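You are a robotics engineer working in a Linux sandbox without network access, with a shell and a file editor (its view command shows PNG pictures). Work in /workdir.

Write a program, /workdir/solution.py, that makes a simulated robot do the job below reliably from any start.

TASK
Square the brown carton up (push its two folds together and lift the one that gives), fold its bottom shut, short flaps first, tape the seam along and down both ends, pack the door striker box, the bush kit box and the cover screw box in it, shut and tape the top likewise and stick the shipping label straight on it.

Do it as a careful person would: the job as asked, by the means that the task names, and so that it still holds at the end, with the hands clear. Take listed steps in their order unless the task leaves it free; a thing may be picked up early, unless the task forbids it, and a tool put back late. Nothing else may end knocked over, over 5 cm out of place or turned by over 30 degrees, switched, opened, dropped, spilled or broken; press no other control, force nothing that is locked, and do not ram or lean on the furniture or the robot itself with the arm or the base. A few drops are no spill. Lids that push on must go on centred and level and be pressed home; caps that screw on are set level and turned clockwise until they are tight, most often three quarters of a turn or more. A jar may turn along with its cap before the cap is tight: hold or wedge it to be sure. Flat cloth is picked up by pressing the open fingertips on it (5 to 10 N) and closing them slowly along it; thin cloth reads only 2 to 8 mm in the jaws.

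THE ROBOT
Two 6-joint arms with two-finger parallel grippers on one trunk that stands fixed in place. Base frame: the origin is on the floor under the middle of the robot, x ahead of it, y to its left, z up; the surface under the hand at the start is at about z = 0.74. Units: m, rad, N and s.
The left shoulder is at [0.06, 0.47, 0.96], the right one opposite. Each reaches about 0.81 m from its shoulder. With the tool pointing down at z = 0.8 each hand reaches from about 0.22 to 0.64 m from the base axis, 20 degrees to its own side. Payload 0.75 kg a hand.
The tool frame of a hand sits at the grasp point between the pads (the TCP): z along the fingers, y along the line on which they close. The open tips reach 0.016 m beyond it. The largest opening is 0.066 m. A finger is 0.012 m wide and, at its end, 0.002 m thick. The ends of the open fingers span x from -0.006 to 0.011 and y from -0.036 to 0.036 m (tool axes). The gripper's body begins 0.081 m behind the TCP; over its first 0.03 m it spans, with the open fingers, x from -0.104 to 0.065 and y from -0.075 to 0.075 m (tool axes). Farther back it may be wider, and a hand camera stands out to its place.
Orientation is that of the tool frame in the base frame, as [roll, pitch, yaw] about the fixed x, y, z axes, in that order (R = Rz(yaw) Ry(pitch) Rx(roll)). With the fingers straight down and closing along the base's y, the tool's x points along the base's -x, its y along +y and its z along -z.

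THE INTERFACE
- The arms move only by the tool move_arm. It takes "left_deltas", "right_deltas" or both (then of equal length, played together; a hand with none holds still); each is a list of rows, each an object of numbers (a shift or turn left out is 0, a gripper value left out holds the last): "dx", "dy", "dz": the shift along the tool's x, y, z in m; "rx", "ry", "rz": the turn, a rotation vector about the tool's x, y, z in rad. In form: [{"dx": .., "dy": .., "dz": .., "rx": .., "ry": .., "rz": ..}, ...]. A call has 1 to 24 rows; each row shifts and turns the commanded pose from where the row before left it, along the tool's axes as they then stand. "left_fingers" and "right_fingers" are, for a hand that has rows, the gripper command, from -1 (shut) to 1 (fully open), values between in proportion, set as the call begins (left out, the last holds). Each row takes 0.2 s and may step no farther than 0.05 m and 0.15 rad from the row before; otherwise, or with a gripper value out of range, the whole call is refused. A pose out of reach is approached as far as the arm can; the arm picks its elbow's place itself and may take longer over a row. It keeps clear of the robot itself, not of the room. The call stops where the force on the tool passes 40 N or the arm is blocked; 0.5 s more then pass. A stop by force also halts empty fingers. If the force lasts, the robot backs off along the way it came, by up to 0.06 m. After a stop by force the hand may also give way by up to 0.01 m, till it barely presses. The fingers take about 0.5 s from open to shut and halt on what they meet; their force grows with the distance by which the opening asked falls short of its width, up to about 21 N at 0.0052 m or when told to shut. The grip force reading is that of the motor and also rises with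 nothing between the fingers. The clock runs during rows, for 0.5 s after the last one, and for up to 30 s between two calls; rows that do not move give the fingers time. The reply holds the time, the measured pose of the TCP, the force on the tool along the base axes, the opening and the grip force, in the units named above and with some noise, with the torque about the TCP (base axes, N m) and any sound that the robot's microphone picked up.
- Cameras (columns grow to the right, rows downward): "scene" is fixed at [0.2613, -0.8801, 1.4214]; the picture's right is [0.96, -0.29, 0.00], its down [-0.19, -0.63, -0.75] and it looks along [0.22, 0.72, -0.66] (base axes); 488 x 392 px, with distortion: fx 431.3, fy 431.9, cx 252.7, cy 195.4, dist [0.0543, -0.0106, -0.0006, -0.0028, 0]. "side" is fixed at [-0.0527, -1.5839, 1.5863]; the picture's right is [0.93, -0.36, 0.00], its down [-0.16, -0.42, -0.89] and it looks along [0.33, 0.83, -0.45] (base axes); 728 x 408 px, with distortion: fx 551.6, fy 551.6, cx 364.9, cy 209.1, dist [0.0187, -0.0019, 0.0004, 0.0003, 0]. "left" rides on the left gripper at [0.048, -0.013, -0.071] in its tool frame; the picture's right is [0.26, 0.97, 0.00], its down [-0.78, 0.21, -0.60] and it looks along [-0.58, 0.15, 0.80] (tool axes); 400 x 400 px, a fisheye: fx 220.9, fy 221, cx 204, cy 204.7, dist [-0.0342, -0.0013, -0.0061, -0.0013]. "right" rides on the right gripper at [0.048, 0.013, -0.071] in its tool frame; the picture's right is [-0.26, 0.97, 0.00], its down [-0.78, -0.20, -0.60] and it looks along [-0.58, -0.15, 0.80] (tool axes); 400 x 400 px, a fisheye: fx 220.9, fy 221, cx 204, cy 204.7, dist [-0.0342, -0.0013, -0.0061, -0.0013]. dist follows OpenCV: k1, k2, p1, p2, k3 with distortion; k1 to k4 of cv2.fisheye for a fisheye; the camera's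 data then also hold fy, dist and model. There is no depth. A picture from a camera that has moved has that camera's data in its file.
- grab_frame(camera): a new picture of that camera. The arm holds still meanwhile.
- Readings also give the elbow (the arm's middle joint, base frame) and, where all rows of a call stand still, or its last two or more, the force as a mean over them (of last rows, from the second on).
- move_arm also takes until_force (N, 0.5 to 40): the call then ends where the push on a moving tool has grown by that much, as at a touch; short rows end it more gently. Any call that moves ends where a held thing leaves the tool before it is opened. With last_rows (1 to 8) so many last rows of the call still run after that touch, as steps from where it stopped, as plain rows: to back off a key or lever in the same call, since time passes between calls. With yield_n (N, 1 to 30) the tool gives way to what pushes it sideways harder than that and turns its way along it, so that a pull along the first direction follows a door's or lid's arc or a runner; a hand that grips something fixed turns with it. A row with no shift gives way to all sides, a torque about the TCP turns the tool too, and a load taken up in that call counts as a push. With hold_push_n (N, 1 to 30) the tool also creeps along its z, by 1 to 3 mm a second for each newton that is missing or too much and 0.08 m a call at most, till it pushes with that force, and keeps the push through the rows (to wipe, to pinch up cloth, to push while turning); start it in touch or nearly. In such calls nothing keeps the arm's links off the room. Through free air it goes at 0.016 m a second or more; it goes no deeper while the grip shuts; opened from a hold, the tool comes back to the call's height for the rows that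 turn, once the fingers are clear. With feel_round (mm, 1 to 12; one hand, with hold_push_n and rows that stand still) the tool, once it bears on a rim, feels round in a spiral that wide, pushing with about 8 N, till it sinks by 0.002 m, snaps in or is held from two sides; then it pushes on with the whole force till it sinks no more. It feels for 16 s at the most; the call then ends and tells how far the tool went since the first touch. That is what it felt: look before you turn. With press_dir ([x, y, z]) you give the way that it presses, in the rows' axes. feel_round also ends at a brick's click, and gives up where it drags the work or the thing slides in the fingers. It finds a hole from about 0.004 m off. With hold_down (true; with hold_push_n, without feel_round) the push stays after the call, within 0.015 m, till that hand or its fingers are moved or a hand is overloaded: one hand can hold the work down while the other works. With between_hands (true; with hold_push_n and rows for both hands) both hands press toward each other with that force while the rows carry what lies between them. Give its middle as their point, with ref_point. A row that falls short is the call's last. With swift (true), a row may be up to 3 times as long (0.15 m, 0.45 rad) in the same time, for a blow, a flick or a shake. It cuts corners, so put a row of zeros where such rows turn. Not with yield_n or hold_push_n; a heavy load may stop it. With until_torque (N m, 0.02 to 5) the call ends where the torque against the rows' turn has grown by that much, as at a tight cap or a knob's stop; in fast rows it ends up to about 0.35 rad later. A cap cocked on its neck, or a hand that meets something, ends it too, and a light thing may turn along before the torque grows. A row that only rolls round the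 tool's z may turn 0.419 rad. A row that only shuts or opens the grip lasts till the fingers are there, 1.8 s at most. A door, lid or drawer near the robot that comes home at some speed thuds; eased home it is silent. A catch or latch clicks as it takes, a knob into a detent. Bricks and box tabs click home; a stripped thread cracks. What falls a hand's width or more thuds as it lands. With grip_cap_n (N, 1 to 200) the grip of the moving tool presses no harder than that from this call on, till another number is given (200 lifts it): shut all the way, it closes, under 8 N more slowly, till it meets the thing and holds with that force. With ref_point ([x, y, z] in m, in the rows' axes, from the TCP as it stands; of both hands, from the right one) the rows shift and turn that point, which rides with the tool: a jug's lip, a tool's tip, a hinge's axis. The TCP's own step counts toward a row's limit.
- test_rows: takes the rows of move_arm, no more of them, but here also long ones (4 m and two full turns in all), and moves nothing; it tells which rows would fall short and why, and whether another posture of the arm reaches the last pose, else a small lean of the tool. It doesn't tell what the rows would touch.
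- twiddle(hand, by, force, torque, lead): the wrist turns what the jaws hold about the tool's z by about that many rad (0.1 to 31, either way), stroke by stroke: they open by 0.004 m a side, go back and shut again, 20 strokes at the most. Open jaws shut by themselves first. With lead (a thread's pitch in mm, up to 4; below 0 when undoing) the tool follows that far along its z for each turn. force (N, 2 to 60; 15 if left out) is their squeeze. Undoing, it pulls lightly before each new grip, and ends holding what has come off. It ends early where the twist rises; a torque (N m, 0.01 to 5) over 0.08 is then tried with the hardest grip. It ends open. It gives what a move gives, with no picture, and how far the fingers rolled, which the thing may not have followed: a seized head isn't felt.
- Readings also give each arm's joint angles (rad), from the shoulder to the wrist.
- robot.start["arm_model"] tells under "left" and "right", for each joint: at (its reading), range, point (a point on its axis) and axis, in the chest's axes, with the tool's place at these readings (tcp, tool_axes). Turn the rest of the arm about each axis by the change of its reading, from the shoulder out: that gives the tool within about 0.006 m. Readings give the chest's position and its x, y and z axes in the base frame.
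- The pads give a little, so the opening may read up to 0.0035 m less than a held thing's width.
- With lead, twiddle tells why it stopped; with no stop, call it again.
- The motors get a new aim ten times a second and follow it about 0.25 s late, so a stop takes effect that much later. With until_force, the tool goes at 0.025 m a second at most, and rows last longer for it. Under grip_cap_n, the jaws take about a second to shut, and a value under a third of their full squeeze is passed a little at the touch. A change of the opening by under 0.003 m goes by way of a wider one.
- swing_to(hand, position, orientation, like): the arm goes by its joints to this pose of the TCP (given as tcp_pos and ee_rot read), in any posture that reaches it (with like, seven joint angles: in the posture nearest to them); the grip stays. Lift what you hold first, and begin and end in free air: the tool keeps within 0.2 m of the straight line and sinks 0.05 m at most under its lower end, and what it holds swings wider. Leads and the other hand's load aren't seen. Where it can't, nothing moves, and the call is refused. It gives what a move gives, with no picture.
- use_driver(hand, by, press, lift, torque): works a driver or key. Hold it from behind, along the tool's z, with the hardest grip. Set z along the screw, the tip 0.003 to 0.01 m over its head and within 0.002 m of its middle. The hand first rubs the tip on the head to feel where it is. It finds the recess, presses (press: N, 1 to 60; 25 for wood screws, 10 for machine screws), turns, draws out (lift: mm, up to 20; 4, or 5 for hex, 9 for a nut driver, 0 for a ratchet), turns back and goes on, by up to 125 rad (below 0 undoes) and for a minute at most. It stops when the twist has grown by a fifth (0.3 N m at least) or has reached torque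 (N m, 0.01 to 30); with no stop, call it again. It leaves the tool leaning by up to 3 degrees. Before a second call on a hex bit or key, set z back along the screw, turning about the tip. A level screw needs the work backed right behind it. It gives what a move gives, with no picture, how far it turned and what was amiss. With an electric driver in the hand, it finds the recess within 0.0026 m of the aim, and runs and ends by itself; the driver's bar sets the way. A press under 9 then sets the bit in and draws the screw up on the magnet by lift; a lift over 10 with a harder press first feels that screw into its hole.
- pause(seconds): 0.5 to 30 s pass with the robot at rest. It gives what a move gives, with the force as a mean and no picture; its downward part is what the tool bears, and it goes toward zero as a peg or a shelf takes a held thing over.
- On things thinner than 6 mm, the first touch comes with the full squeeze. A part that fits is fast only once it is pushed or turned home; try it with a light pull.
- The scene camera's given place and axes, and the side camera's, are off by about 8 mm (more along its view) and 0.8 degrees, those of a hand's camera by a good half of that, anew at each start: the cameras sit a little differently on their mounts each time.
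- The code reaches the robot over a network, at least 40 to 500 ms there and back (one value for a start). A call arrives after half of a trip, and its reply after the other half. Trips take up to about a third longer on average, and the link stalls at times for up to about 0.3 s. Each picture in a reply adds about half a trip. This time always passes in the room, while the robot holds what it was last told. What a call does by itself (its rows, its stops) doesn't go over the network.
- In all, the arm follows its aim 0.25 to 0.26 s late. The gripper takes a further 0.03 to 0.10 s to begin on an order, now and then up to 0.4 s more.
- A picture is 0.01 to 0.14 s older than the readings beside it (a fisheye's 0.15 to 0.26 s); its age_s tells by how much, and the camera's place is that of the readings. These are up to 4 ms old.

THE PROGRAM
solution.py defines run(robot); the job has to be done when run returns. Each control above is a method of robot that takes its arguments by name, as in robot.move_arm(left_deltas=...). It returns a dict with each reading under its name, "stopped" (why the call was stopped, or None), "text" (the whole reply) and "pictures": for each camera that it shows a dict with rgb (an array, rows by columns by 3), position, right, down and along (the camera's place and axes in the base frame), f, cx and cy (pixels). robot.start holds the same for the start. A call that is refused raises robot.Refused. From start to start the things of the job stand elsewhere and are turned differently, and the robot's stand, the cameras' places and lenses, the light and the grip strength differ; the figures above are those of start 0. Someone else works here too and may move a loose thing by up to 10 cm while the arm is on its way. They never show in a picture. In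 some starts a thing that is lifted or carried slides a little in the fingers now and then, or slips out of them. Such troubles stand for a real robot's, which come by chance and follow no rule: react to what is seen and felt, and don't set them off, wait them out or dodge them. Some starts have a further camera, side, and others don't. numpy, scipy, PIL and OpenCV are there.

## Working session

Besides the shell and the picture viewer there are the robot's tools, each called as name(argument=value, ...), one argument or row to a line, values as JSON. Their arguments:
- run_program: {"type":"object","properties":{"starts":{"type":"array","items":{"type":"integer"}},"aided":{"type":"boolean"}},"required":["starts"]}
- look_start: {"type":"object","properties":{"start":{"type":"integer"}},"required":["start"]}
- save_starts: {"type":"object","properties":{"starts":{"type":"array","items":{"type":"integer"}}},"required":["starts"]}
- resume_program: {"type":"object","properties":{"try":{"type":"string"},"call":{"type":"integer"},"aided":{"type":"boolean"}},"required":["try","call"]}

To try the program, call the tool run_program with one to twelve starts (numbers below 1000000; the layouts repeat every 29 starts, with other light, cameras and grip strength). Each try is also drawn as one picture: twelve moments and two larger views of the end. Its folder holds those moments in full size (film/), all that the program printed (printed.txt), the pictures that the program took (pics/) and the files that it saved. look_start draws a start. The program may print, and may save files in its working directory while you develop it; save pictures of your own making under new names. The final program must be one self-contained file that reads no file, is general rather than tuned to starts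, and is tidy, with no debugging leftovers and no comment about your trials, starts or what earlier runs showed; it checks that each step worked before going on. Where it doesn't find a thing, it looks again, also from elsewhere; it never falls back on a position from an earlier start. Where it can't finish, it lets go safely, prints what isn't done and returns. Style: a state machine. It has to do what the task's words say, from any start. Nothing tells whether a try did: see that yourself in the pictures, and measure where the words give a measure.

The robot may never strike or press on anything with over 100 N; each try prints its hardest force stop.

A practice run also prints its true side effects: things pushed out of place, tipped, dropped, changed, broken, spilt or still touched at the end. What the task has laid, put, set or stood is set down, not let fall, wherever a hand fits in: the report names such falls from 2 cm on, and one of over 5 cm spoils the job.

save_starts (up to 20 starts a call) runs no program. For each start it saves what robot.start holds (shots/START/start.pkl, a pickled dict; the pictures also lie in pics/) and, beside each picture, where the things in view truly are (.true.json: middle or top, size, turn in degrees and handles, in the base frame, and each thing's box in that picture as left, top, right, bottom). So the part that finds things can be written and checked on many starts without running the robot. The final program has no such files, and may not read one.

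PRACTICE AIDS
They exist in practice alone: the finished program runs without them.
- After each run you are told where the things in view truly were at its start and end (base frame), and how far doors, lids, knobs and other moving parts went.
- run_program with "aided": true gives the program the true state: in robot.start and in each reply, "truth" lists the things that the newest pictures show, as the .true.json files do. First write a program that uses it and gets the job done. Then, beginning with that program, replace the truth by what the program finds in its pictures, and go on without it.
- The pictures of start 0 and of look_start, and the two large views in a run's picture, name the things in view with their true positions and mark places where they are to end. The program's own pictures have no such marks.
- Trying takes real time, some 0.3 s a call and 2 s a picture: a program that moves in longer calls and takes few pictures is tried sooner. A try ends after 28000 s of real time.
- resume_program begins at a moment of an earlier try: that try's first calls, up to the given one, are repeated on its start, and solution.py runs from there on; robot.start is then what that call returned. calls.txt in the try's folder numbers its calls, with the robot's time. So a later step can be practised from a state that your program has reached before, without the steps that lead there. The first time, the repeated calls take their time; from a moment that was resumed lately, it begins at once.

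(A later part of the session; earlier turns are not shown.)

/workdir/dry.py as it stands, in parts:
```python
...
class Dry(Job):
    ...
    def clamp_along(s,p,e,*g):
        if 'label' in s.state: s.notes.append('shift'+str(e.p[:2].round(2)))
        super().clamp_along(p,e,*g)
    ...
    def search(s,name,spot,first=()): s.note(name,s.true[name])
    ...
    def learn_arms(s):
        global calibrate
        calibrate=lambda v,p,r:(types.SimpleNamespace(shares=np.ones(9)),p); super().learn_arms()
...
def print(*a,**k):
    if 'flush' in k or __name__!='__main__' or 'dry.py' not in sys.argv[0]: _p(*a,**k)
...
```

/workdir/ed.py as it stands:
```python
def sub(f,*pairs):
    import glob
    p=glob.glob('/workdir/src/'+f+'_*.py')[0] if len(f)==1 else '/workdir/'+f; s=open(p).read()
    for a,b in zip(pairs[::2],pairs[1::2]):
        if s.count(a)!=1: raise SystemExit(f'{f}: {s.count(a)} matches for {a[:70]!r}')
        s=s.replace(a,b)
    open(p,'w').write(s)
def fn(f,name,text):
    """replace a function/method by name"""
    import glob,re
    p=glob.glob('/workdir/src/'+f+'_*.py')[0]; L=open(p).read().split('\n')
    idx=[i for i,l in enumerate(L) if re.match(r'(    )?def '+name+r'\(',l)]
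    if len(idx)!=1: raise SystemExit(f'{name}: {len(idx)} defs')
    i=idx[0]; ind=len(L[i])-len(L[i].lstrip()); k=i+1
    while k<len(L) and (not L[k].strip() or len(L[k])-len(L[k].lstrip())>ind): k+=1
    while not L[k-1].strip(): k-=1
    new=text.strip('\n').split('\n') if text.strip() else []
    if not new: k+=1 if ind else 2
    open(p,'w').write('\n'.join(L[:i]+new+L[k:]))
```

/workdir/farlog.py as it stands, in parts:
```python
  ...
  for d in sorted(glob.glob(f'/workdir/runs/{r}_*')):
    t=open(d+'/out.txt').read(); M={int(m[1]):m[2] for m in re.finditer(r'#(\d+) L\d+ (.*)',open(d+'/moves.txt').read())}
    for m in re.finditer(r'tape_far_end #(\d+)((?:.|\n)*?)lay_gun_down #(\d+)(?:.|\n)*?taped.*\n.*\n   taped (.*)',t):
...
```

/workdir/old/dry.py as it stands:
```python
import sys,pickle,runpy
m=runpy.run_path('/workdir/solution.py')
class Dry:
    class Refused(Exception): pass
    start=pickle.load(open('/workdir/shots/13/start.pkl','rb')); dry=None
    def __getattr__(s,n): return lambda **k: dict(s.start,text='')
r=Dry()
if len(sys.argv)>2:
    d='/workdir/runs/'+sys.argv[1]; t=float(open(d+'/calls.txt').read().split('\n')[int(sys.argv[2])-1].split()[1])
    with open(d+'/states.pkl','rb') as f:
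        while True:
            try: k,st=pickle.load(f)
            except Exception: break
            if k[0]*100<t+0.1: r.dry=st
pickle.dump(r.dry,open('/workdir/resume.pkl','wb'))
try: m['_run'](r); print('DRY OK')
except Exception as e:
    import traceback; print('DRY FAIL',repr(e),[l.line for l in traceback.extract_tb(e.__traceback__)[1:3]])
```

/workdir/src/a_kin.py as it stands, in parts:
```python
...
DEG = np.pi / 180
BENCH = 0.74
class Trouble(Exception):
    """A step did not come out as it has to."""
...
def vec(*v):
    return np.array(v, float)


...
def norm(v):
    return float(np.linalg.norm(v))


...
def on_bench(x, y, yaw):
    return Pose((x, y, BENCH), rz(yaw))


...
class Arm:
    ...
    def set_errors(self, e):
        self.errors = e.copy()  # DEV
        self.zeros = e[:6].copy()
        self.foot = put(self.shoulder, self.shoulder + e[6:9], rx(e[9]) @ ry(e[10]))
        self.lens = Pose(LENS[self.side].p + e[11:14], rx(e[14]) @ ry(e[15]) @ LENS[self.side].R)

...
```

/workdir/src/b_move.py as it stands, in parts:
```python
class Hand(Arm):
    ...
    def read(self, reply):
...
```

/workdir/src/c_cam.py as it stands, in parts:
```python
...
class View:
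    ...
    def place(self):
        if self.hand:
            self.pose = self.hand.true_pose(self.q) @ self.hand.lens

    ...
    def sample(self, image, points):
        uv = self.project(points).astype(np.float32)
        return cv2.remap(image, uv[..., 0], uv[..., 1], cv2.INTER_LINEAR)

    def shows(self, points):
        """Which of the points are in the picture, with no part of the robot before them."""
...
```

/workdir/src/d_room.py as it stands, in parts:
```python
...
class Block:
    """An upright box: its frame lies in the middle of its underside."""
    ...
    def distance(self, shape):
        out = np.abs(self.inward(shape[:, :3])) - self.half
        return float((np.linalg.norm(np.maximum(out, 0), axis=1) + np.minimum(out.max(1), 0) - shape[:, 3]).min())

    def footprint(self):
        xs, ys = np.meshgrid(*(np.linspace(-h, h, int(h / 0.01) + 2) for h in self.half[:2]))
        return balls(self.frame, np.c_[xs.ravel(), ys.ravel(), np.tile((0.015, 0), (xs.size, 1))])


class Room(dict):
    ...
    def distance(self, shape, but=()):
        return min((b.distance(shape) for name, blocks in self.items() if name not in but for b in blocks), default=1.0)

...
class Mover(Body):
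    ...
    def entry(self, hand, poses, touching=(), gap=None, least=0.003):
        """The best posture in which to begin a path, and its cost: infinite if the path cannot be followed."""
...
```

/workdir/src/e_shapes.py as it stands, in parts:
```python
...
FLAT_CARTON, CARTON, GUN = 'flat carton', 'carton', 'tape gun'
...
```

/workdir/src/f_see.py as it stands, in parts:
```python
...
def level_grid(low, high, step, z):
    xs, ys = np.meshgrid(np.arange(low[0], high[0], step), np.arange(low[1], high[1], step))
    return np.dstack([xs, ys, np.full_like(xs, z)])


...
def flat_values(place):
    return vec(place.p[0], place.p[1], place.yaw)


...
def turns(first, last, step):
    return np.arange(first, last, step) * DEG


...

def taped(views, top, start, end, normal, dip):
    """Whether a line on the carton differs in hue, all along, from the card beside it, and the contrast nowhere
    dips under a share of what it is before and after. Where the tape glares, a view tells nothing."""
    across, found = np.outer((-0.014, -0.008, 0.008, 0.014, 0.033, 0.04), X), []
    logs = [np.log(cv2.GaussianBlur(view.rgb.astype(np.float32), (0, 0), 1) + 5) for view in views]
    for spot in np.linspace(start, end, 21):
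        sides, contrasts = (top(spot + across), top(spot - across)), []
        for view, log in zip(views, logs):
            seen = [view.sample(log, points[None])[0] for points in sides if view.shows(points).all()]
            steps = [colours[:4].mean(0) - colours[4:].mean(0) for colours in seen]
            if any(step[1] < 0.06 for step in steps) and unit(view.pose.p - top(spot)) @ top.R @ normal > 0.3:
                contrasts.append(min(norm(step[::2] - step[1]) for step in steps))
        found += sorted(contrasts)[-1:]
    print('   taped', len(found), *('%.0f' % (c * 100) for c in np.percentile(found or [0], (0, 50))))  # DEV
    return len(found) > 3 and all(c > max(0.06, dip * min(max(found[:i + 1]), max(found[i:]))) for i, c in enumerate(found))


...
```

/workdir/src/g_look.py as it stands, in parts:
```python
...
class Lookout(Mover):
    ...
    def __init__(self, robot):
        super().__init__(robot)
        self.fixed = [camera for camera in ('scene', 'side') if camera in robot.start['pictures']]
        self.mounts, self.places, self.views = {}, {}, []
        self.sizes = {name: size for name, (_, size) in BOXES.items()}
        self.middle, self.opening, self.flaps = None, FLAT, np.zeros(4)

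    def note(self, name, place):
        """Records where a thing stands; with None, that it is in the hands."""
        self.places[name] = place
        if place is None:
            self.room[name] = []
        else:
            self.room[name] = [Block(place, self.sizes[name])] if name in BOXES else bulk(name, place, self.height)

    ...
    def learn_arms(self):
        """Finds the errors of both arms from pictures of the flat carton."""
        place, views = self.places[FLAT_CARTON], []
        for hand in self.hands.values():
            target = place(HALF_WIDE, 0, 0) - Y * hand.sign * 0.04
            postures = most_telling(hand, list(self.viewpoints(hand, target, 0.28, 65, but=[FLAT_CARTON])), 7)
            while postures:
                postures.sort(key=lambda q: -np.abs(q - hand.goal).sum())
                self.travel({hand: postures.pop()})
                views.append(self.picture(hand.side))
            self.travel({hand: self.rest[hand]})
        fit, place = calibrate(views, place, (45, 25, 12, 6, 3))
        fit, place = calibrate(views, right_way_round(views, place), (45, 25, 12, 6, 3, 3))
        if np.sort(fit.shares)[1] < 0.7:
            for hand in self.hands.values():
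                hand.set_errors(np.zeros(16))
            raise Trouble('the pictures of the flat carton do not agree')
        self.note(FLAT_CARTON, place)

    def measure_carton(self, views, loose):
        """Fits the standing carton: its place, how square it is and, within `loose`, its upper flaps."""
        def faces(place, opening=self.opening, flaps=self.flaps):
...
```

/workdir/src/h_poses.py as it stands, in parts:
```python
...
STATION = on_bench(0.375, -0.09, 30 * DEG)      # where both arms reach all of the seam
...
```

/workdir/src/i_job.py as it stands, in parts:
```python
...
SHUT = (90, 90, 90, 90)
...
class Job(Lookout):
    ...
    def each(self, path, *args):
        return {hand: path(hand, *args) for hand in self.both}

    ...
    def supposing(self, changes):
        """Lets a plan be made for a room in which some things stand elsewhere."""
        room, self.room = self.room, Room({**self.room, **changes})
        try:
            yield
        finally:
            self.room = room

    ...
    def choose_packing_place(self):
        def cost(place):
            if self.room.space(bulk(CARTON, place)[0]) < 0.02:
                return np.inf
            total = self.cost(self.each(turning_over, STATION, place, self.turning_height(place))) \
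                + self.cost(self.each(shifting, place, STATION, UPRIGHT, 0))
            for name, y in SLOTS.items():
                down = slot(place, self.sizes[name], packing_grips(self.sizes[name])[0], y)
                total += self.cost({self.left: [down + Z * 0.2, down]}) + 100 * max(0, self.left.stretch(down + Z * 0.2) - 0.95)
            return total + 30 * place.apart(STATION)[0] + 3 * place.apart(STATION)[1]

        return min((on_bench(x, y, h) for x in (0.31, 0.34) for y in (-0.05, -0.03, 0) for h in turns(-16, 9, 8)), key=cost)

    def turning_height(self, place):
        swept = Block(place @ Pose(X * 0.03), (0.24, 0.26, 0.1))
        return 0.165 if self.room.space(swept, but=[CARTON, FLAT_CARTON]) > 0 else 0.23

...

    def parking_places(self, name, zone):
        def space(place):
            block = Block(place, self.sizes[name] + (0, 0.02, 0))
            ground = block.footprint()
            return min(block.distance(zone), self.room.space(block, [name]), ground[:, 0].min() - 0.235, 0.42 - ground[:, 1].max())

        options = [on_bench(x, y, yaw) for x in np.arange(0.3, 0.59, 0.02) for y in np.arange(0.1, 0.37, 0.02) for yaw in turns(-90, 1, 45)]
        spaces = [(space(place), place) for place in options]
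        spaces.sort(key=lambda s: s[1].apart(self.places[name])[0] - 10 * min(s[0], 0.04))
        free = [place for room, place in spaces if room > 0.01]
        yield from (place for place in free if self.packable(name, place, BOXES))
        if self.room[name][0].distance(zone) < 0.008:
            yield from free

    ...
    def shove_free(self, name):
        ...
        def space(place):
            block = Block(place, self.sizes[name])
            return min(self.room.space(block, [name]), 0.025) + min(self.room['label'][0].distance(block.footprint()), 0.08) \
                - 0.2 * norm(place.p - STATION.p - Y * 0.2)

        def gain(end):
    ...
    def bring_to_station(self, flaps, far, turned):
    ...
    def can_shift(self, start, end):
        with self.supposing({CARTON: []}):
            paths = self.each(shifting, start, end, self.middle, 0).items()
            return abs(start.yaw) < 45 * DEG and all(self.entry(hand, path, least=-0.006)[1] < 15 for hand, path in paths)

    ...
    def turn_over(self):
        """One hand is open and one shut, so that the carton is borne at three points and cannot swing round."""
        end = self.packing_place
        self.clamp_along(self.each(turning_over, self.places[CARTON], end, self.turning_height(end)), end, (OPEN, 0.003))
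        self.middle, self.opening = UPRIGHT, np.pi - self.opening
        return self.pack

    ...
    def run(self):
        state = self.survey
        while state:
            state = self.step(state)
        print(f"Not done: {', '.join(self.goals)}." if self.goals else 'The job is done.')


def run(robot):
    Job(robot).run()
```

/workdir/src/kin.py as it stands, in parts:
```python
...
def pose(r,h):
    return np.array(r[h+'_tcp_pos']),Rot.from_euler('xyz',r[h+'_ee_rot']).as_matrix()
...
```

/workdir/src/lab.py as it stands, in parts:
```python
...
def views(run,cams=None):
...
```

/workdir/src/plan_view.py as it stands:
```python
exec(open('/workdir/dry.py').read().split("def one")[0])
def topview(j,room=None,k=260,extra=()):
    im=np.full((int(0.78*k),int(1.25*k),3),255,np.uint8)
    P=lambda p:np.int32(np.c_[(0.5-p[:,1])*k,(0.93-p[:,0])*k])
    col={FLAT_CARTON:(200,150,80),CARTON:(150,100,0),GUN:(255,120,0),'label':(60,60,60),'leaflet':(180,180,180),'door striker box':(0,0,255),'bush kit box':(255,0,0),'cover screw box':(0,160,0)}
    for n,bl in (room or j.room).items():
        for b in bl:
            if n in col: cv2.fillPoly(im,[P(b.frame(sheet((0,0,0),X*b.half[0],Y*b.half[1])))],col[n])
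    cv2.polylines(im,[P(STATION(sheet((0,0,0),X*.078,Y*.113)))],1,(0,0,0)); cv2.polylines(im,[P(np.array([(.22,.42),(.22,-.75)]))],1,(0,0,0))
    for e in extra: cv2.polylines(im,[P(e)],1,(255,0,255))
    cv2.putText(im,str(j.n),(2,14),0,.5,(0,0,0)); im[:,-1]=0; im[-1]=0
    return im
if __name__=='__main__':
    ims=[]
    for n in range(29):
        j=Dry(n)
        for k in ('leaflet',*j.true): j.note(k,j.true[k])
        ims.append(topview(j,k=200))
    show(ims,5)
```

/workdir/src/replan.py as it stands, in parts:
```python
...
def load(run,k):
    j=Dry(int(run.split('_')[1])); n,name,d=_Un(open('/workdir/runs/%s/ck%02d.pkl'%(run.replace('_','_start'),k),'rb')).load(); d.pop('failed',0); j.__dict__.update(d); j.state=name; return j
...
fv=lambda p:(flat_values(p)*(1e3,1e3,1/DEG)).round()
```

View /workdir/v/m.png

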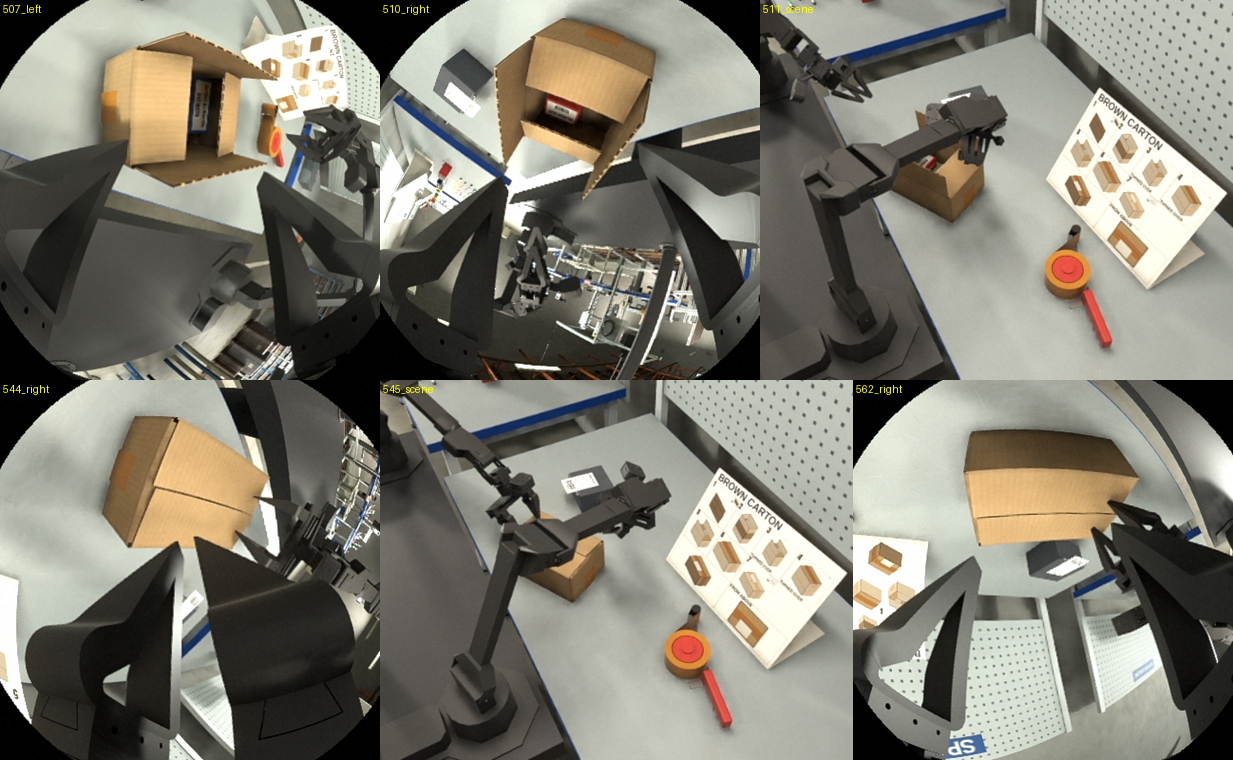

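```bash
cd /workdir && export OMP_NUM_THREADS=1 OPENBLAS_NUM_THREADS=1 && python3 - <<'E'
from ed import *
sub('f','''def taped(views,''','''def bench_edge(views, inward, first, last, along):
    """Where, between two points, the bench begins: there the views agree on a straight step from dark to light."""
    spots = np.linspace(first, last, int(norm(last - first) / 0.004))
    grid, votes = spots + along[:, None], np.zeros(len(spots))
    for view in views:
        light = np.log(view.rgb.min(2) + np.float32(20))
        steps = np.clip(view.sample(light, grid + inward * 0.006) - view.sample(light, grid - inward * 0.006), -0.25, 0.25)
        near = np.linalg.norm(grid - view.pose.p, axis=2) < 2.5 * (view.pose.p[2] - BENCH)
        votes += (steps * near * view.shows(grid.reshape(-1, 3)).reshape(near.shape)).mean(0)
    return spots[votes.argmax()], votes


def taped(views,''')
E
cat > edge.py <<'E'
exec(open('src/lab.py').read())
for r in sys.argv[1:]:
  for d in sorted(glob.glob(f'runs/{r}_*')):
    n=d.split('/')[-1]; s=int(n.split('start')[1])
    V=views(n); S=[v for v in V if v.state=='survey']
    if not S: continue
    for v in S:
        if v.hand: v.hand.set_errors(S[-1].log['errors'][v.cam]); v.place()
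    S=S[1:]
    out=[]
    for inward,a,b,al in ((X,vec(0.15,0,BENCH),vec(0.4,0,BENCH),np.linspace(-0.5*Y,0.3*Y,20)),(-Y,vec(0,0.3,BENCH),vec(0,0.7,BENCH),np.linspace(0.35*X,0.65*X,12))):
        p,w=bench_edge(S,inward,a,b,al); k=w.argmax(); rest=np.delete(w,range(max(k-5,0),min(k+6,len(w))))
        out.append('%.3f (%.2f/%.2f)'%(abs(p@inward),w.max(),rest.max()))
    print(s%29,s,*out)
E
python3 edge.py 112 110 097 096 | sort -n
```

```text
0 174 0.207 (0.98/0.24) 0.398 (0.35/0.25)
1 175 0.252 (1.17/0.17) 0.480 (0.25/0.04)
1 88 0.252 (1.37/0.19) 0.459 (0.25/0.15)
2 176 0.199 (0.93/0.47) 0.463 (0.06/0.06)
3 177 0.203 (1.05/0.39) 0.488 (0.12/0.02)
4 178 0.252 (1.37/0.33) 0.602 (0.36/0.26)
5 150 0.248 (1.26/0.43) 0.361 (0.08/0.08)
5 179 0.252 (1.12/0.24) 0.337 (0.02/0.00)
5 92 0.252 (1.16/0.39) 0.320 (0.01/0.00)
5 92 0.252 (1.18/0.39) 0.316 (0.01/0.00)
6 122 0.252 (1.46/0.61) 0.300 (0.14/0.02)
6 180 0.265 (1.45/0.34) 0.516 (0.25/0.25)
7 123 0.257 (1.26/0.33) 0.431 (0.00/0.00)
7 181 0.257 (1.68/0.51) 0.684 (0.34/0.26)
8 182 0.257 (1.03/0.30) 0.300 (0.09/0.06)
8 66 0.248 (0.67/0.18) 0.594 (0.29/0.20)
9 183 0.248 (0.97/0.41) 0.549 (0.25/0.25)
10 126 0.248 (1.38/0.27) 0.316 (0.06/0.04)
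10 184 0.248 (1.37/0.60) 0.324 (0.08/0.04)
10 68 0.248 (1.27/0.50) 0.480 (0.17/0.09)
10 68 0.248 (1.27/0.50) 0.480 (0.17/0.09)
10 68 0.248 (1.27/0.50) 0.480 (0.17/0.09)
11 156 0.248 (1.50/0.53) 0.329 (0.27/0.24)
11 185 0.252 (1.67/0.45) 0.333 (0.28/0.25)
11 69 0.248 (2.11/0.54) 0.610 (0.42/0.34)
12 157 0.298 (1.44/0.34) 0.594 (0.25/0.25)
12 70 0.298 (1.29/0.19) 0.476 (0.25/0.25)
12 70 0.298 (1.35/0.17) 0.476 (0.25/0.25)
13 100 0.244 (1.57/0.45) 0.512 (0.25/0.25)
14 72 0.248 (1.64/0.37) 0.504 (0.12/0.06)
15 102 0.207 (0.97/0.11) 0.447 (0.24/0.11)
18 76 0.248 (2.31/0.28) 0.590 (0.10/0.04)
18 76 0.248 (2.31/0.30) 0.590 (0.10/0.04)
19 77 0.252 (1.35/0.29) 0.529 (0.25/0.24)
20 107 0.261 (1.53/0.33) 0.394 (0.08/0.04)
21 79 0.244 (9.46/6.44) 0.496 (2.59/0.85)
21 79 0.248 (1.11/0.66) 0.324 (0.14/0.12)
23 81 0.203 (2.46/1.02) 0.492 (0.52/0.25)
23 81 0.203 (2.76/1.02) 0.492 (0.50/0.25)
24 82 0.302 (1.79/0.36) 0.463 (0.12/0.12)
24 82 0.302 (12.33/3.97) 0.443 (3.97/1.59)
25 170 0.248 (1.65/0.32) 0.639 (0.25/0.21)
25 83 0.252 (1.91/0.40) 0.496 (0.42/0.26)
26 113 0.252 (1.08/0.61) 0.300 (0.06/0.04)
26 171 0.252 (1.67/0.40) 0.545 (0.25/0.25)
27 143 0.252 (1.09/0.58) 0.394 (0.33/0.03)
27 172 0.257 (1.08/0.40) 0.402 (0.35/0.04)
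28 86 0.244 (2.13/0.24) 0.463 (0.00/0.00)
```

```bash
cd /workdir && export OMP_NUM_THREADS=1 OPENBLAS_NUM_THREADS=1 && python3 - <<'E'
from ed import *
fn('f','bench_edge','''def bench_edge(views):
    """How far ahead the bench begins: there the views agree on a straight step from dark to light."""
    grid, votes = level_grid((0.15, -0.5), (0.37, 0.3), 0.004, BENCH)[::10], 0
    for view in views:
        light = np.log(view.rgb.min(2) + np.float32(20))
        steps = np.clip(view.sample(light, grid + X * 0.006) - view.sample(light, grid - X * 0.006), -0.25, 0.25)
        steep = np.linalg.norm(grid - view.pose.p, axis=2) < 2.5 * (view.pose.p[2] - BENCH)
        votes += (steps * steep * view.shows(grid.reshape(-1, 3)).reshape(steep.shape)).sum(0)
    return grid[0, votes.argmax(), 0]
''')
sub('g','''        """Finds the errors of both arms from pictures of the flat carton."""''','''        """Finds the errors of both arms from pictures of the flat carton, and then the bench's near edge in them."""''',
'''            raise Trouble('the pictures of the flat carton do not agree')
        self.note(FLAT_CARTON, place)
''','''            raise Trouble('the pictures of the flat carton do not agree')
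        self.note(FLAT_CARTON, place)
        self.brink = bench_edge(views)
        print('   brink', self.brink)  # DEV
''','''        self.mounts, self.places, self.views = {}, {}, []
''','''        self.mounts, self.places, self.views, self.brink = {}, {}, [], None
''')
E
cat > edge.py <<'E'
exec(open('src/lab.py').read())
for r in sys.argv[1:]:
  for d in sorted(glob.glob(f'runs/{r}_*')):
    n=d.split('/')[-1]; s=int(n.split('start')[1])
    V=views(n); S=[v for v in V if v.state=='survey' and v.hand]
    if not S: continue
    for v in S: v.hand.set_errors(S[-1].log['errors'][v.cam]); v.place()
    print(s%29,'%.3f'%bench_edge(S[:14]))
E
python3 edge.py 112 110 097 096 086 083| sort -n | awk '{if($1!=p)printf "\n%s:",$1; p=$1; printf " %s",$2}'; echo; cat dry.py; cat src/wrap.py
```

```text
 0.210
1: 0.250 0.250 0.254
2: 0.198 0.206
3: 0.194 0.198
4: 0.250
5: 0.246 0.246 0.250 0.250 0.250
6: 0.258 0.262 0.262
7: 0.254 0.258 0.258 0.258
8: 0.250 0.254
9: 0.246 0.246 0.254
10: 0.246 0.246 0.246 0.246 0.246
11: 0.246 0.254 0.254
12: 0.294 0.298 0.298
13: 0.246 0.250
14: 0.250
15: 0.202 0.206 0.206
16: 0.306 0.306
17: 0.174 0.174
18: 0.246 0.246
19: 0.254
20: 0.258 0.258 0.258
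21: 0.250 0.250
22: 0.206 0.206
23: 0.206 0.210
24: 0.302 0.302
25: 0.250 0.254
26: 0.250 0.250 0.254 0.254
27: 0.254 0.258 0.258 0.258
28: 0.250
# kinematic dry run of the whole job on layouts: python3 dry.py 0 1 2 ... (-v)
exec(open('/workdir/src/lab.py').read())
import traceback; V='-v' in sys.argv; sys.argv=[a for a in sys.argv if a!='-v']
class Fake:
    class Refused(Exception): pass
GUNFIX={0:(0.484,-0.57),5:(0.484,-0.55),17:(0.484,-0.42),19:(0.484,-0.46),23:(0.484,-0.5),27:(0.484,-0.616),15:(0.43,-0.555)}
class Dry(Job):
    def __init__(s,n):
        r=Fake(); seed=n; n%=29; r.start=pickle.load(open(f'/workdir/shots/{n}/start.pkl','rb')); super().__init__(r); s.n=n; s.notes=[]; s.rows=0; s.state=''
        T=TR[n]; P=lambda t,o=0: on_bench(*t['centre'][:2],(t['yaw']+o)*DEG); v=shot(n)
        s.true={k:P(T[k]) for k in BOXES}; s.true.update({FLAT_CARTON:P(T['brown carton']),'label':P(T['shipping label'],90),'leaflet':spot_leaflet(v) or on_bench(0.78,-0.2,0)})
        s.true[GUN]=on_bench(*GUNFIX[n],10*DEG) if n in GUNFIX else spot_gun(v)
        s.seed=seed; s.rng=np.random.default_rng(seed)
        if seed>57:
            R=Room({k:[Block(p,s.sizes[k])] if k in BOXES else bulk(k,p) for k,p in s.true.items()}); k=list(BOXES)[s.rng.integers(3)]
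            for _ in range(50):
                p=s.true[k]@Pose(s.rng.uniform(-.06,.06,3)*(1,1,0),rz(s.rng.uniform(-.4,.4)))
                if R.space(Block(p,s.sizes[k]),[k])>.012 and p.p[0]>.28: s.true[k]=p; break
        for h in s.both: h.set_errors(np.random.default_rng(seed+1000*(h is s.left)).normal(size=16)*ARM_SPREAD*0.8)
    def warn(s,t):
        t=s.state[:12]+':'+t
        if t not in s.notes: s.notes.append(t)
    def tracks(s,paths,speed):
        tr=super().tracks(paths,speed)
        for h,p in paths.items():
            p=p[-1] if isinstance(p,list) else p; lean=h.true_pose(tr[h][-1][0]).apart(p)[1]/DEG
            if lean>6: s.warn('%s lean%d'%(h.side[0],lean//3*3))
        return tr
    def play(s,tracks,grips=None,**o):
        s.heard='snap' if s.state=='cut_tape' else 'rip'
        for h,g in (grips or {}).items(): h.gap=g if g>0 else s.expect
        n=len(next(iter(tracks.values()))); s.rows+=n+3
        for i in range(n):
            for h,t in tracks.items(): h.command(*t[i]); h.q=h.goal.copy()
            if i%2==0:
                for h in tracks:
                    sh=s.shape(h)[PAST_ELBOW]
                    for k in ('stand','walls','label','leaflet',GUN):
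                        if not(k==GUN and 'gun' in s.state or k=='label' and 'label' in s.state) and any(b.distance(sh)<-0.002 for b in s.room.get(k,[])): s.warn(h.side[0]+' hits '+k+(str(h.at.p.round(2))+str(np.argmin([min(b.distance(x[None]) for b in s.room[k]) for x in sh])) if V else ''))
                if between(s.shape(s.left),s.shape(s.right))<-0.005: s.warn('arms'+(str([h.q.round(1) for h in s.both]) if V else ''))
        return True
    def swing(s,h,q,splits=2): h.command(q); h.q=q.copy(); s.rows+=12; return True
    def wait(s,t): s.rows+=t*5
    def settle(s,*h): pass
    def snap(s,*h): pass
    def say(s,*h): pass
    def lies_inside(s,n): return True
    def take_flap(s,h): s.grip({h:.003})
    def clamp_along(s,p,e,*g):
        if 'label' in s.state: s.notes.append('shift'+str(e.p[:2].round(2)))
        super().clamp_along(p,e,*g)
    def picture(s,c): s.rows+=4; s.pics+=1; return types.SimpleNamespace()
    pics=0; expect=0
    def search(s,name,spot,first=()): s.note(name,s.true[name])
    def measure(s,name,views): s.expect=s.sizes[name][1] if name in BOXES else 0.02 if name==GUN else 0; return True
    def measure_carton(s,v,l): s.expect=0; return True
    def learn_arms(s):
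        global calibrate
        calibrate=lambda v,p,r:(types.SimpleNamespace(shares=np.ones(9)),p); super().learn_arms()
    def pick(s,h,name,g):
        if s.state=='make_room':
            s.notes.append('park-'+h.side[0]+name[0])
            if sum(n[:4]=='park' for n in s.notes)>7: raise Exception('endless parking')
        return super().pick(h,name,g)
    def push(s,name,plans):
        p=next(plans,(None,None)); s.expect=0
        if p[0]: d,a=p[1].apart(s.places[name]); s.notes.append('push-%s-%s(%d,%d)'%(name[0],''.join(h.side[0] for h in p[0]),d*1e3,a/DEG))
        if len(s.notes)>14: raise Exception('endless')
        if p[0] and s.seed>28: p=p[0],p[1]@Pose(s.rng.normal(size=3)*(.004,.004,0),rz(s.rng.normal()*(.09 if name in BOXES else .03)))
        return super().push(name,iter([p] if p[0] else []))
    def step(s,state):
        s.state=state.__name__
        return None if s.state==os.environ.get('STOP') else state()
Fit=lambda v,c,b,g,s:types.SimpleNamespace(share=1,counts=0,values=np.array(g,float)); fit_place=lambda v,c,f,p:(types.SimpleNamespace(share=1),p); Fake.T={}; _p=print
def print(*a,**k):
    if 'flush' in k or __name__!='__main__' or 'dry.py' not in sys.argv[0]: _p(*a,**k)
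gun_in_hand=lambda v,g:g.inv; taped=lambda *a:True; mounting=lambda v,p:None; right_way_round=lambda v,p:p
def one(n):
    t=time.time(); j=Dry(n); e='OK'
    try: j.run()
    except Exception as x: e='FAIL %s %r %s'%(j.state,x,[l.line[:70] for l in traceback.extract_tb(x.__traceback__) if 'i_job' in l.filename][-1:])
    return '%d %s %s t%d p%d cpu%d'%(n,e,', '.join(j.notes),j.rows/5,j.pics,time.time()-t)
if __name__=='__main__':
    from multiprocessing import Pool
    for l in Pool(2).imap(one,[int(a) for a in sys.argv[1:]] or range(29)): print(l,flush=True)


# ================= development wrapper =================
import pickle, time, sys, types, traceback, os, io
np.set_printoptions(linewidth=220, suppress=True)
class _Pk(pickle.Pickler):
    def persistent_id(s,o):
        if isinstance(o,type) and globals().get(o.__name__) is o and o.__module__==Pose.__module__: return o.__name__
class _Un(pickle.Unpickler):
    def persistent_load(s,n): return globals()[n]
class Proxy:
    def __init__(s,r): s.r=r; s.start=r.start; s.Refused=r.Refused; s.n=0; s.last=None; s.T={}; s.t0=time.time(); s.t=r.start['t']
    def __getattr__(s,k):
        def f(**a):
            if time.time()-s.t0>float(CFG.get('limit',1300)) and k not in('grab_frame','pause'): raise KeyboardInterrupt('DEV real-time limit')
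            s.n+=1
            if int(CFG.get('skip',0)): CFG['skip']=int(CFG['skip'])-1; return s.start
            try: s.last=getattr(s.r,k)(**a)
            except s.Refused as e: s.n-=1; k=='swing_to' or print('   REFUSED',k,str(e)[:150]); raise
            s.t=s.last.get('t',s.t)
            for t in s.last.get('truth') or []: s.T[t['name']]=t
            return s.last
        return f
def _tr(T):
    o=[]
    for t in sorted(T or [],key=lambda t:t['name']):
        n=t['name']
        if 'now' in t:
            if abs(t['now'])>=1 and n[-9:]!='back wall': o.append(''.join(w[0] for w in n.split()[2:])+'=%g'%t['now'])
        elif n=='brown carton': o.append(f"yaw{t['yaw']:g} tilt{t['tilt']}")
        elif n=='brown carton inside': o.append('in'+str(t.get('centre') or t.get('top')).replace(' ',''))
        elif 'tape' in n and 'gun' not in n: o.append(str({k:v for k,v in t.items() if k!='box'})[:200])
    return ' '.join(o)
def _i(v,k=1): return '('+','.join('%d'%round(x*k) for x in v)+')'
HANDLE_T=vec(-0.0934,-0.0170,0.0000)
class Dev(Job):
    def __init__(s,robot):
        super().__init__(Proxy(robot)); s.log=[]; s.t0=time.time(); s.name=''; s.k=0
    def take(s,reply):
        moved=s.__dict__.pop('moved')
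        aims={h:h.aim for h in moved}; gaps={h:h.gap for h in moved}
        super().take(reply)
        extra=[l[:160] for l in reply['text'].split('\n') if l and not l.startswith(('t:','left_','right_','chest','right joints','left joints','stops so far'))]
        stack=traceback.extract_stack()
        line=[f.lineno-LINE0 for f in stack if f.filename==Job.run.__code__.co_filename and LINE0<f.lineno<LINE1][-1:]
        text=' '.join(['  #%d L%s'%(s.robot.n,line[0] if line else ''),*(h.side[0]+_i(aims[h].p,1e3)+'e'+_i(h.at.p-aims[h].p,1e3)+'F'+_i(h.force)+'g%.1f'%(h.gap*1e3) for h in moved),*extra])
        kind=''.join(f.name[0] for f in stack if f.name in('travel','settle'))
        if moved:
            with open('moves.txt','a') as f: f.write(text+' '+kind+'\n')
            s.log.append(dict(kind='move',n=s.robot.n,state=s.name,q={k:h.q for k,h in s.hands.items()},at={k:(h.at.p,h.at.R) for k,h in s.hands.items()}))
        if moved and s.name in CFG.get('v','') and not kind or reply['stopped'] or any('heard' in l and l.replace('rip','').strip(' ,')!='heard:' or 'short' in l for l in extra): print(text)
    def picture(s,cam):
        v=super().picture(cam); s.logpic(cam,v.pose); return v
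    def logpic(s,cam,pose=None):
        r=s.robot.last; pose=pose or s.right.at@s.right.lens
        s.log.append(dict(kind='pic',cam=cam,n=s.robot.n,state=s.name,pic=r['pictures'][cam],truth=r.get('truth'),q={k:h.q for k,h in s.hands.items()},errors={k:h.errors for k,h in s.hands.items()},gap={k:h.gap for k,h in s.hands.items()},mount=(pose.p,pose.R)))
    def snap(s,*cams):
        for c in cams or ['scene']: s.picture(c)
        print('  #%d T'%s.robot.n,_tr(s.robot.last.get('truth')))
    def true_gun(s):
        t={t['name']:t for t in s.robot.last.get('truth') or []}.get('red tape gun')
        if not t: return None
        g=s.right.at@s.gun_grip.inv; c=vec(*t['centre'])
        def miss(v): R=rot(v)@g.R; return np.r_[(c+R@HANDLE_T-t['handles'][0])/.0005,(np.arccos(np.clip(R[2,2],-1,1))/DEG-t['tilt'])/.4,wrap(np.arctan2(R[1,0],R[0,0])-t['yaw']*DEG)/DEG/.4*np.hypot(*R[:2,0]),v/.1]
        return Pose(c,rot(least_squares(miss,np.zeros(3)).x)@g.R)
    def say(s,t,pic=True):
        o=''
        if pic:
            View(s.robot.grab_frame(camera=RIGHT)['pictures'][RIGHT]); s.logpic(RIGHT); g=s.true_gun(); i=s.robot.T.get('brown carton inside')
            if g:
                top=Pose((*(i.get('centre') or i['top'])[:2],s.top.p[2]),s.top.R); e=(s.right.at@s.gun_grip.inv).inv@g
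                o='true'+_i(top.inv(g(ROLLER)),1e3)+' rot'+_i(rotvec(e.R)/DEG)
        print('   %-7s'%t,_i(s.roller_at(),1e3),o,'F'+_i(s.top.R.T@s.right.force),'g%.1f'%(s.right.gap*1e3),s.heard*(t=='roll'))
    nf=0
    def trouble(s):
        s.nf+=1; print('   at',type(sys.exc_info()[1]).__name__,[(f.name,f.lineno-LINE0) for f in traceback.extract_tb(sys.exc_info()[2])][1:4]); s.snap(*s.fixed,*HANDS); s.k+=1; s.save('trouble'); print('[%d] trouble #%d'%(s.k,s.robot.n))
    def err(s,name):
        t=s.robot.T.get({FLAT_CARTON:'brown carton',GUN:'red tape gun','label':'shipping label'}.get(name,name)); p=s.places.get(name)
        if t and p is not None: return _i(p.p[:2]-t['centre'][:2],1e3)+'%.1f'%(wrap(p.yaw-(t['yaw']+90*(name=='label'))*DEG,np.pi*(1+(name in(FLAT_CARTON,GUN))))/DEG)
    def measure(s,name,views):
        ok=super().measure(name,views); p=s.places[name]; print('  #%d measure'%s.robot.n,name,ok,_i(p.p[:2],1e3),'%.0f'%(p.yaw/DEG),'err',s.err(name)); return ok
    def measure_carton(s,views,*a,**k):
        ok=super().measure_carton(views,*a,**k); p=s.places[CARTON]
        print('  #%d carton'%s.robot.n,ok,_i(p.p[:2],1e3),'%.1f'%(p.yaw/DEG),'op%.0f'%(s.opening/DEG),_i(s.flaps/DEG),'| T',_tr(s.robot.last.get('truth'))); return ok
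    def learn_arms(s):
        super().learn_arms(); print('  learnt',s.err(FLAT_CARTON),*(_i(h.errors,1e3) for h in s.both))
    def save(s,name):
        d={k:v for k,v in s.__dict__.items() if k not in('robot','log','t0','reply')}; d['failed']=s.name if name=='trouble' else s.failed and s.failed.__name__
        with open('ck%02d.pkl'%s.k,'wb') as f: _Pk(f).dump((s.robot.n,name,d))
        pickle.dump(s.log,open('log.pkl','wb'))
    def step(s,state):
        s.k+=1; s.name=state.__name__; s.save(s.name)
        print('[%d] %s #%d t%.0f r%.0f'%(s.k,s.name,s.robot.n,s.robot.t,time.time()-s.t0))
        if s.k>s.k0+1 and s.name in CFG.get('stop','').split(',') or s.nf>int(CFG.get('fails',0)): s.snap(*s.fixed); return None
        return super().step(state)
HOOK
def run(robot):
    o=sys.stdout; sys.stdout=open('out.txt','w',buffering=1); j=Dev(robot); state=None
    try:
        if robot.start['t']>0:
            n,name,d=_Un(open('/workdir/resume.pkl','rb')).load(); j.__dict__.update(d); j.robot.n=n; j.k-=1; j.failed=getattr(j,d['failed'] or j.name); name=name.replace('trouble','recover')
            for h in j.both:
                if 'skip' not in CFG and norm(h.reading.p-robot.start[h.side+'_tcp_pos'])>0.004: raise Exception('STATE MISMATCH %s'%[_i(robot.start[h.side+'_tcp_pos']-h.reading.p,1e3) for h in j.both])
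                h.read(robot.start)
            state=getattr(j,CFG.get('at',name))
        j.k0=j.k; j.nf=0; state=state or j.survey
        while state: state=j.step(state)
    except BaseException:
        print('\n'.join(l[:170] for l in traceback.format_exc(limit=-4).split('\n') if '^^' not in l)); j.snap(*j.fixed); j.k+=1; j.save('end'); print('[%d] end #%d'%(j.k,j.robot.n))
    finally:
        pickle.dump(j.log,open('log.pkl','wb')); print('END t%.0f r%.0f'%(j.robot.t,time.time()-j.t0),'left:',len(j.goals)); sys.stdout=o
```

```bash
cd /workdir && export OMP_NUM_THREADS=1 OPENBLAS_NUM_THREADS=1 && cat src/replan.py && python3 - <<'E'
exec(open('src/replan.py').read())
import re
for d in sorted(glob.glob('runs/112_*')+glob.glob('runs/110_*')+glob.glob('runs/097_*')):
    t=open(d+'/out.txt').read(); m=re.search(r'\[(\d+)\] pack #.*\n(?:.*\n)*?.*carton True (\S+) (\S+)',t)
    if m:
        j=load(d.split('/')[-1].replace('_start','_'),int(m[1])); j=j[0] if isinstance(j,tuple) else j
        print(int(d.split('start')[1])%29,(flat_values(j.packing_place)*(1e3,1e3,1/DEG)).round(),m[2],m[3])
E
```

```text
exec(open('/workdir/src/plan_view.py').read().split("if __name__")[0]); print=_p
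class _Un(pickle.Unpickler):
    def persistent_load(s,n): return globals()[n]
def load(run,k):
    j=Dry(int(run.split('_')[1])); n,name,d=_Un(open('/workdir/runs/%s/ck%02d.pkl'%(run.replace('_','_start'),k),'rb')).load(); d.pop('failed',0); j.__dict__.update(d); j.state=name; return j
Dev=Dry
fv=lambda p:(flat_values(p)*(1e3,1e3,1/DEG)).round()
13 [340.   0.   8.] (339,1) 5.5
15 [310.   0.   8.] (308,0) 6.2
20 [340.   0.   8.] (342,2) 6.6
18 [340.   0.   8.] (339,0) 7.5
21 [340.   0.   8.] (335,0) 7.4
23 [340.   0.   8.] (344,-2) 5.7
24 [340.   0.   8.] (354,2) 5.5
1 [340.   0.   8.] (345,4) 6.0
6 [340.   0.   8.] (332,0) 6.1
7 [340.   0.   8.] (340,0) 6.7
10 [340.   0.   8.] (345,3) 8.2
27 [340.   0.   8.] (336,0) 6.8
5 [340.   0.   8.] (334,6) 7.4
11 [340.   0.   8.] (340,-1) 5.7
25 [340.   0.   8.] (338,-1) 6.2
26 [340.   0.   8.] (335,-1) 6.6
27 [340.   0.   8.] (333,0) 5.3
10 [340.   0.   8.] (335,0) 5.6
5 [310.   0.   8.] (330,4) 6.7
0 [310.   0.   8.] (321,2) 6.0
1 [340.   0.   8.] (340,2) 7.8
2 [340.   0.   8.] (345,0) 5.4
3 [340.   0.   8.] (342,1) 6.2
4 [340.   0.   8.] (336,-1) 5.8
5 [310.   0.   8.] (303,-1) 6.2
6 [340.   0.   8.] (337,-4) 5.6
7 [340.   0.   8.] (337,0) 5.9
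8 [340.   0.   8.] (337,0) 6.3
9 [340.   0.   8.] (335,0) 6.6
10 [340.   0.   8.] (336,-1) 5.8
11 [340.   0.   8.] (340,1) 7.6
```

```bash
cd /workdir && export OMP_NUM_THREADS=1 OPENBLAS_NUM_THREADS=1 && python3 - <<'E'
s=open('dry.py').read()
s=s.replace("calibrate=lambda v,p,r:(types.SimpleNamespace(shares=np.ones(9)),p); super().learn_arms()","calibrate=lambda v,p,r:(types.SimpleNamespace(shares=np.ones(9)),p); bench_edge=lambda v:BRINK.get(s.n,0.252); super().learn_arms()").replace("global calibrate","global calibrate,bench_edge")
s=s.replace("class Dry(Job):","BRINK={0:.21,2:.2,3:.2,6:.262,7:.258,12:.298,15:.206,16:.306,17:.174,20:.258,22:.206,23:.208,24:.302,27:.258}\nclass Dry(Job):").replace("p.p[0]>.28","p.p[0]>BRINK.get(n,.252)+.035")
open('dry.py','w').write(s)
E
python3 - <<'E'
exec(open('src/replan.py').read())
os.environ['STOP']='turn_over'
j=Dry(16); j.run(); print(j.notes); print({k:fv(p) for k,p in j.places.items() if p is not None}, fv(j.packing_place))
j.note('door striker box',on_bench(.501,.296,-90*DEG)); j.note('cover screw box',on_bench(.403,.237,90*DEG))
for b in ((.3,.2,-90),(.3,.16,-90)):
  j.note('bush kit box',on_bench(b[0],b[1],b[2]*DEG))
  for c in ((.384,-.106,37),(.384,-.106,35),(.375,-.09,37),(.375,-.09,34),(.36,-.09,34),(.355,-.09,30),(.375,-.09,23),(.39,-.07,23),(.36,-.11,23)):
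    j.note(CARTON,on_bench(c[0],c[1],c[2]*DEG))
    with j.supposing({CARTON:[]}):
        print(b,c,[round(j.entry(h,p,least=-0.02)[1],1) for h,p in j.each(turning_over,j.places[CARTON],j.packing_place,j.turning_height(j.packing_place)).items()], j.can_shift(j.places[CARTON],STATION))
E
```

```text
   brink 0.306
   miss 0.0 0.0 -4.0
0 0 5 12 20 29 44 59 71
Not done: pack the door striker box, pack the bush kit box, pack the cover screw box, tape the top, put the tape gun back, stick the label on.
['park-lc', 'park-ld', 'park-rb', 'park-lb', 'push-f-lr(72,54)', 'push-f-lr(22,46)', 'make_room:l hits stand']
{'leaflet': array([ 813., -203.,  -12.]), 'tape gun': array([ 568., -559.,   77.]), 'label': array([614., 156.,  28.]), 'door striker box': array([500., 280., -90.]), 'bush kit box': array([480., 140., -45.]), 'cover screw box': array([400., 240., -90.]), 'carton': array([376., -92.,  30.])} [310.   0.   8.]
(0.3, 0.2, -90) (0.384, -0.106, 37) [np.float64(3.3), inf] True
(0.3, 0.2, -90) (0.384, -0.106, 35) [np.float64(3.3), inf] True
(0.3, 0.2, -90) (0.375, -0.09, 37) [np.float64(4.1), inf] True
(0.3, 0.2, -90) (0.375, -0.09, 34) [np.float64(3.2), np.float64(3.3)] True
(0.3, 0.2, -90) (0.36, -0.09, 34) [np.float64(3.3), np.float64(3.3)] True
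(0.3, 0.2, -90) (0.355, -0.09, 30) [np.float64(3.1), np.float64(3.2)] True
(0.3, 0.2, -90) (0.375, -0.09, 23) [np.float64(3.0), np.float64(3.1)] True
(0.3, 0.2, -90) (0.39, -0.07, 23) [np.float64(3.0), np.float64(3.1)] True
(0.3, 0.2, -90) (0.36, -0.11, 23) [np.float64(3.0), np.float64(3.1)] True
(0.3, 0.16, -90) (0.384, -0.106, 37) [np.float64(3.8), inf] True
(0.3, 0.16, -90) (0.384, -0.106, 35) [np.float64(3.7), inf] True
(0.3, 0.16, -90) (0.375, -0.09, 37) [np.float64(4.8), inf] True
(0.3, 0.16, -90) (0.375, -0.09, 34) [np.float64(4.1), np.float64(3.5)] True
(0.3, 0.16, -90) (0.36, -0.09, 34) [np.float64(4.4), np.float64(3.4)] True
(0.3, 0.16, -90) (0.355, -0.09, 30) [np.float64(3.5), np.float64(3.3)] True
(0.3, 0.16, -90) (0.375, -0.09, 23) [np.float64(3.4), np.float64(3.3)] True
(0.3, 0.16, -90) (0.39, -0.07, 23) [np.float64(3.4), np.float64(3.3)] True
(0.3, 0.16, -90) (0.36, -0.11, 23) [np.float64(3.4), np.float64(3.3)] True
```

```bash
cd /workdir && export OMP_NUM_THREADS=1 OPENBLAS_NUM_THREADS=1 && python3 - <<'E'
from ed import *
sub('i','''        return min((on_bench(x, y, h) for x in (0.31, 0.34) for y in (-0.05, -0.03, 0) for h in turns(-16, 9, 8)), key=cost)
''','''        near = max(0.31, self.brink + 0.04)
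        return min((on_bench(x, y, h) for x in (near, near + 0.03) for y in (-0.05, -0.03, 0) for h in turns(-16, 9, 8)), key=cost)
''',
'''            ground = block.footprint()
            return min(block.distance(zone), self.room.space(block, [name]), ground[:, 0].min() - 0.235, 0.42 - ground[:, 1].max())
''','''            return min(block.distance(zone), self.room.space(block, [name]), self.footing(name, place))
''',
'''    def parking_places(self, name, zone):
''','''    def footing(self, name, place):
        """How far a box could move before too much of it would overhang the bench."""
        ground = Block(place, self.sizes[name]).footprint()
        return min(ground[:, 0].min() - max(self.brink, 0.25) + 0.005, 0.41 - ground[:, 1].max())

    def parking_places(self, name, zone):
''',
'''            if max(norm(place.p - hand.shoulder) for hand in self.both) < 0.72 \\
''','''            if self.footing(name, place) > 0.01 and max(norm(place.p - hand.shoulder) for hand in self.both) < 0.72 \\
''',
'''                - 0.2 * norm(place.p - STATION.p - Y * 0.2)
''','''                - 0.2 * norm(place.p - STATION.p - Y * 0.2) + 5 * min(self.footing(name, place), 0.02)
''',
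'''        end = self.packing_place
        self.clamp_along(self.each(turning_over,''','''        end = self.packing_place
        if self.setbacks['turn_over']:
            self.bring_to_station(SHUT, 0.01, 3)
        self.clamp_along(self.each(turning_over,''')
E
STOP=square_up timeout 560 python3 dry.py 12 16 24 41 45 53 70 74 82 99 103 111 2>&1 | cut -c1-230
```

```text
12 OK park-lc, park-ld, park-lb, push-f-lr(10,0) t191 p26 cpu15
16 OK park-lc, park-ld, park-rb, park-lb, push-f-lr(72,54), push-f-lr(22,46), make_room:l hits stand t233 p29 cpu17
24 OK park-ld, park-lc, park-lb, push-f-lr(49,0) t214 p26 cpu13
41 OK park-lc, park-ld, park-lb t171 p24 cpu12
45 OK park-lc, park-ld, park-rb, park-lb, push-f-lr(74,69), push-f-lr(10,32) t227 p29 cpu16
53 OK park-ld, park-lc, park-lb, push-f-lr(49,0) t200 p26 cpu13
70 OK park-lc, park-ld t160 p23 cpu10
74 OK park-lc, park-ld, park-rb, park-lb, push-f-lr(74,69), push-f-lr(8,30) t229 p29 cpu16
82 OK park-ld, park-lb, park-lc, push-f-lr(49,0) t211 p26 cpu12
99 OK park-lc, park-ld, park-lb, push-f-lr(19,0) t186 p26 cpu14
103 OK park-lc, park-ld, park-rb, park-lb, push-f-lr(74,69), push-f-lr(12,27) t230 p29 cpu18
111 OK park-ld, park-lc, park-lb, push-f-lr(49,0) t206 p26 cpu13
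```

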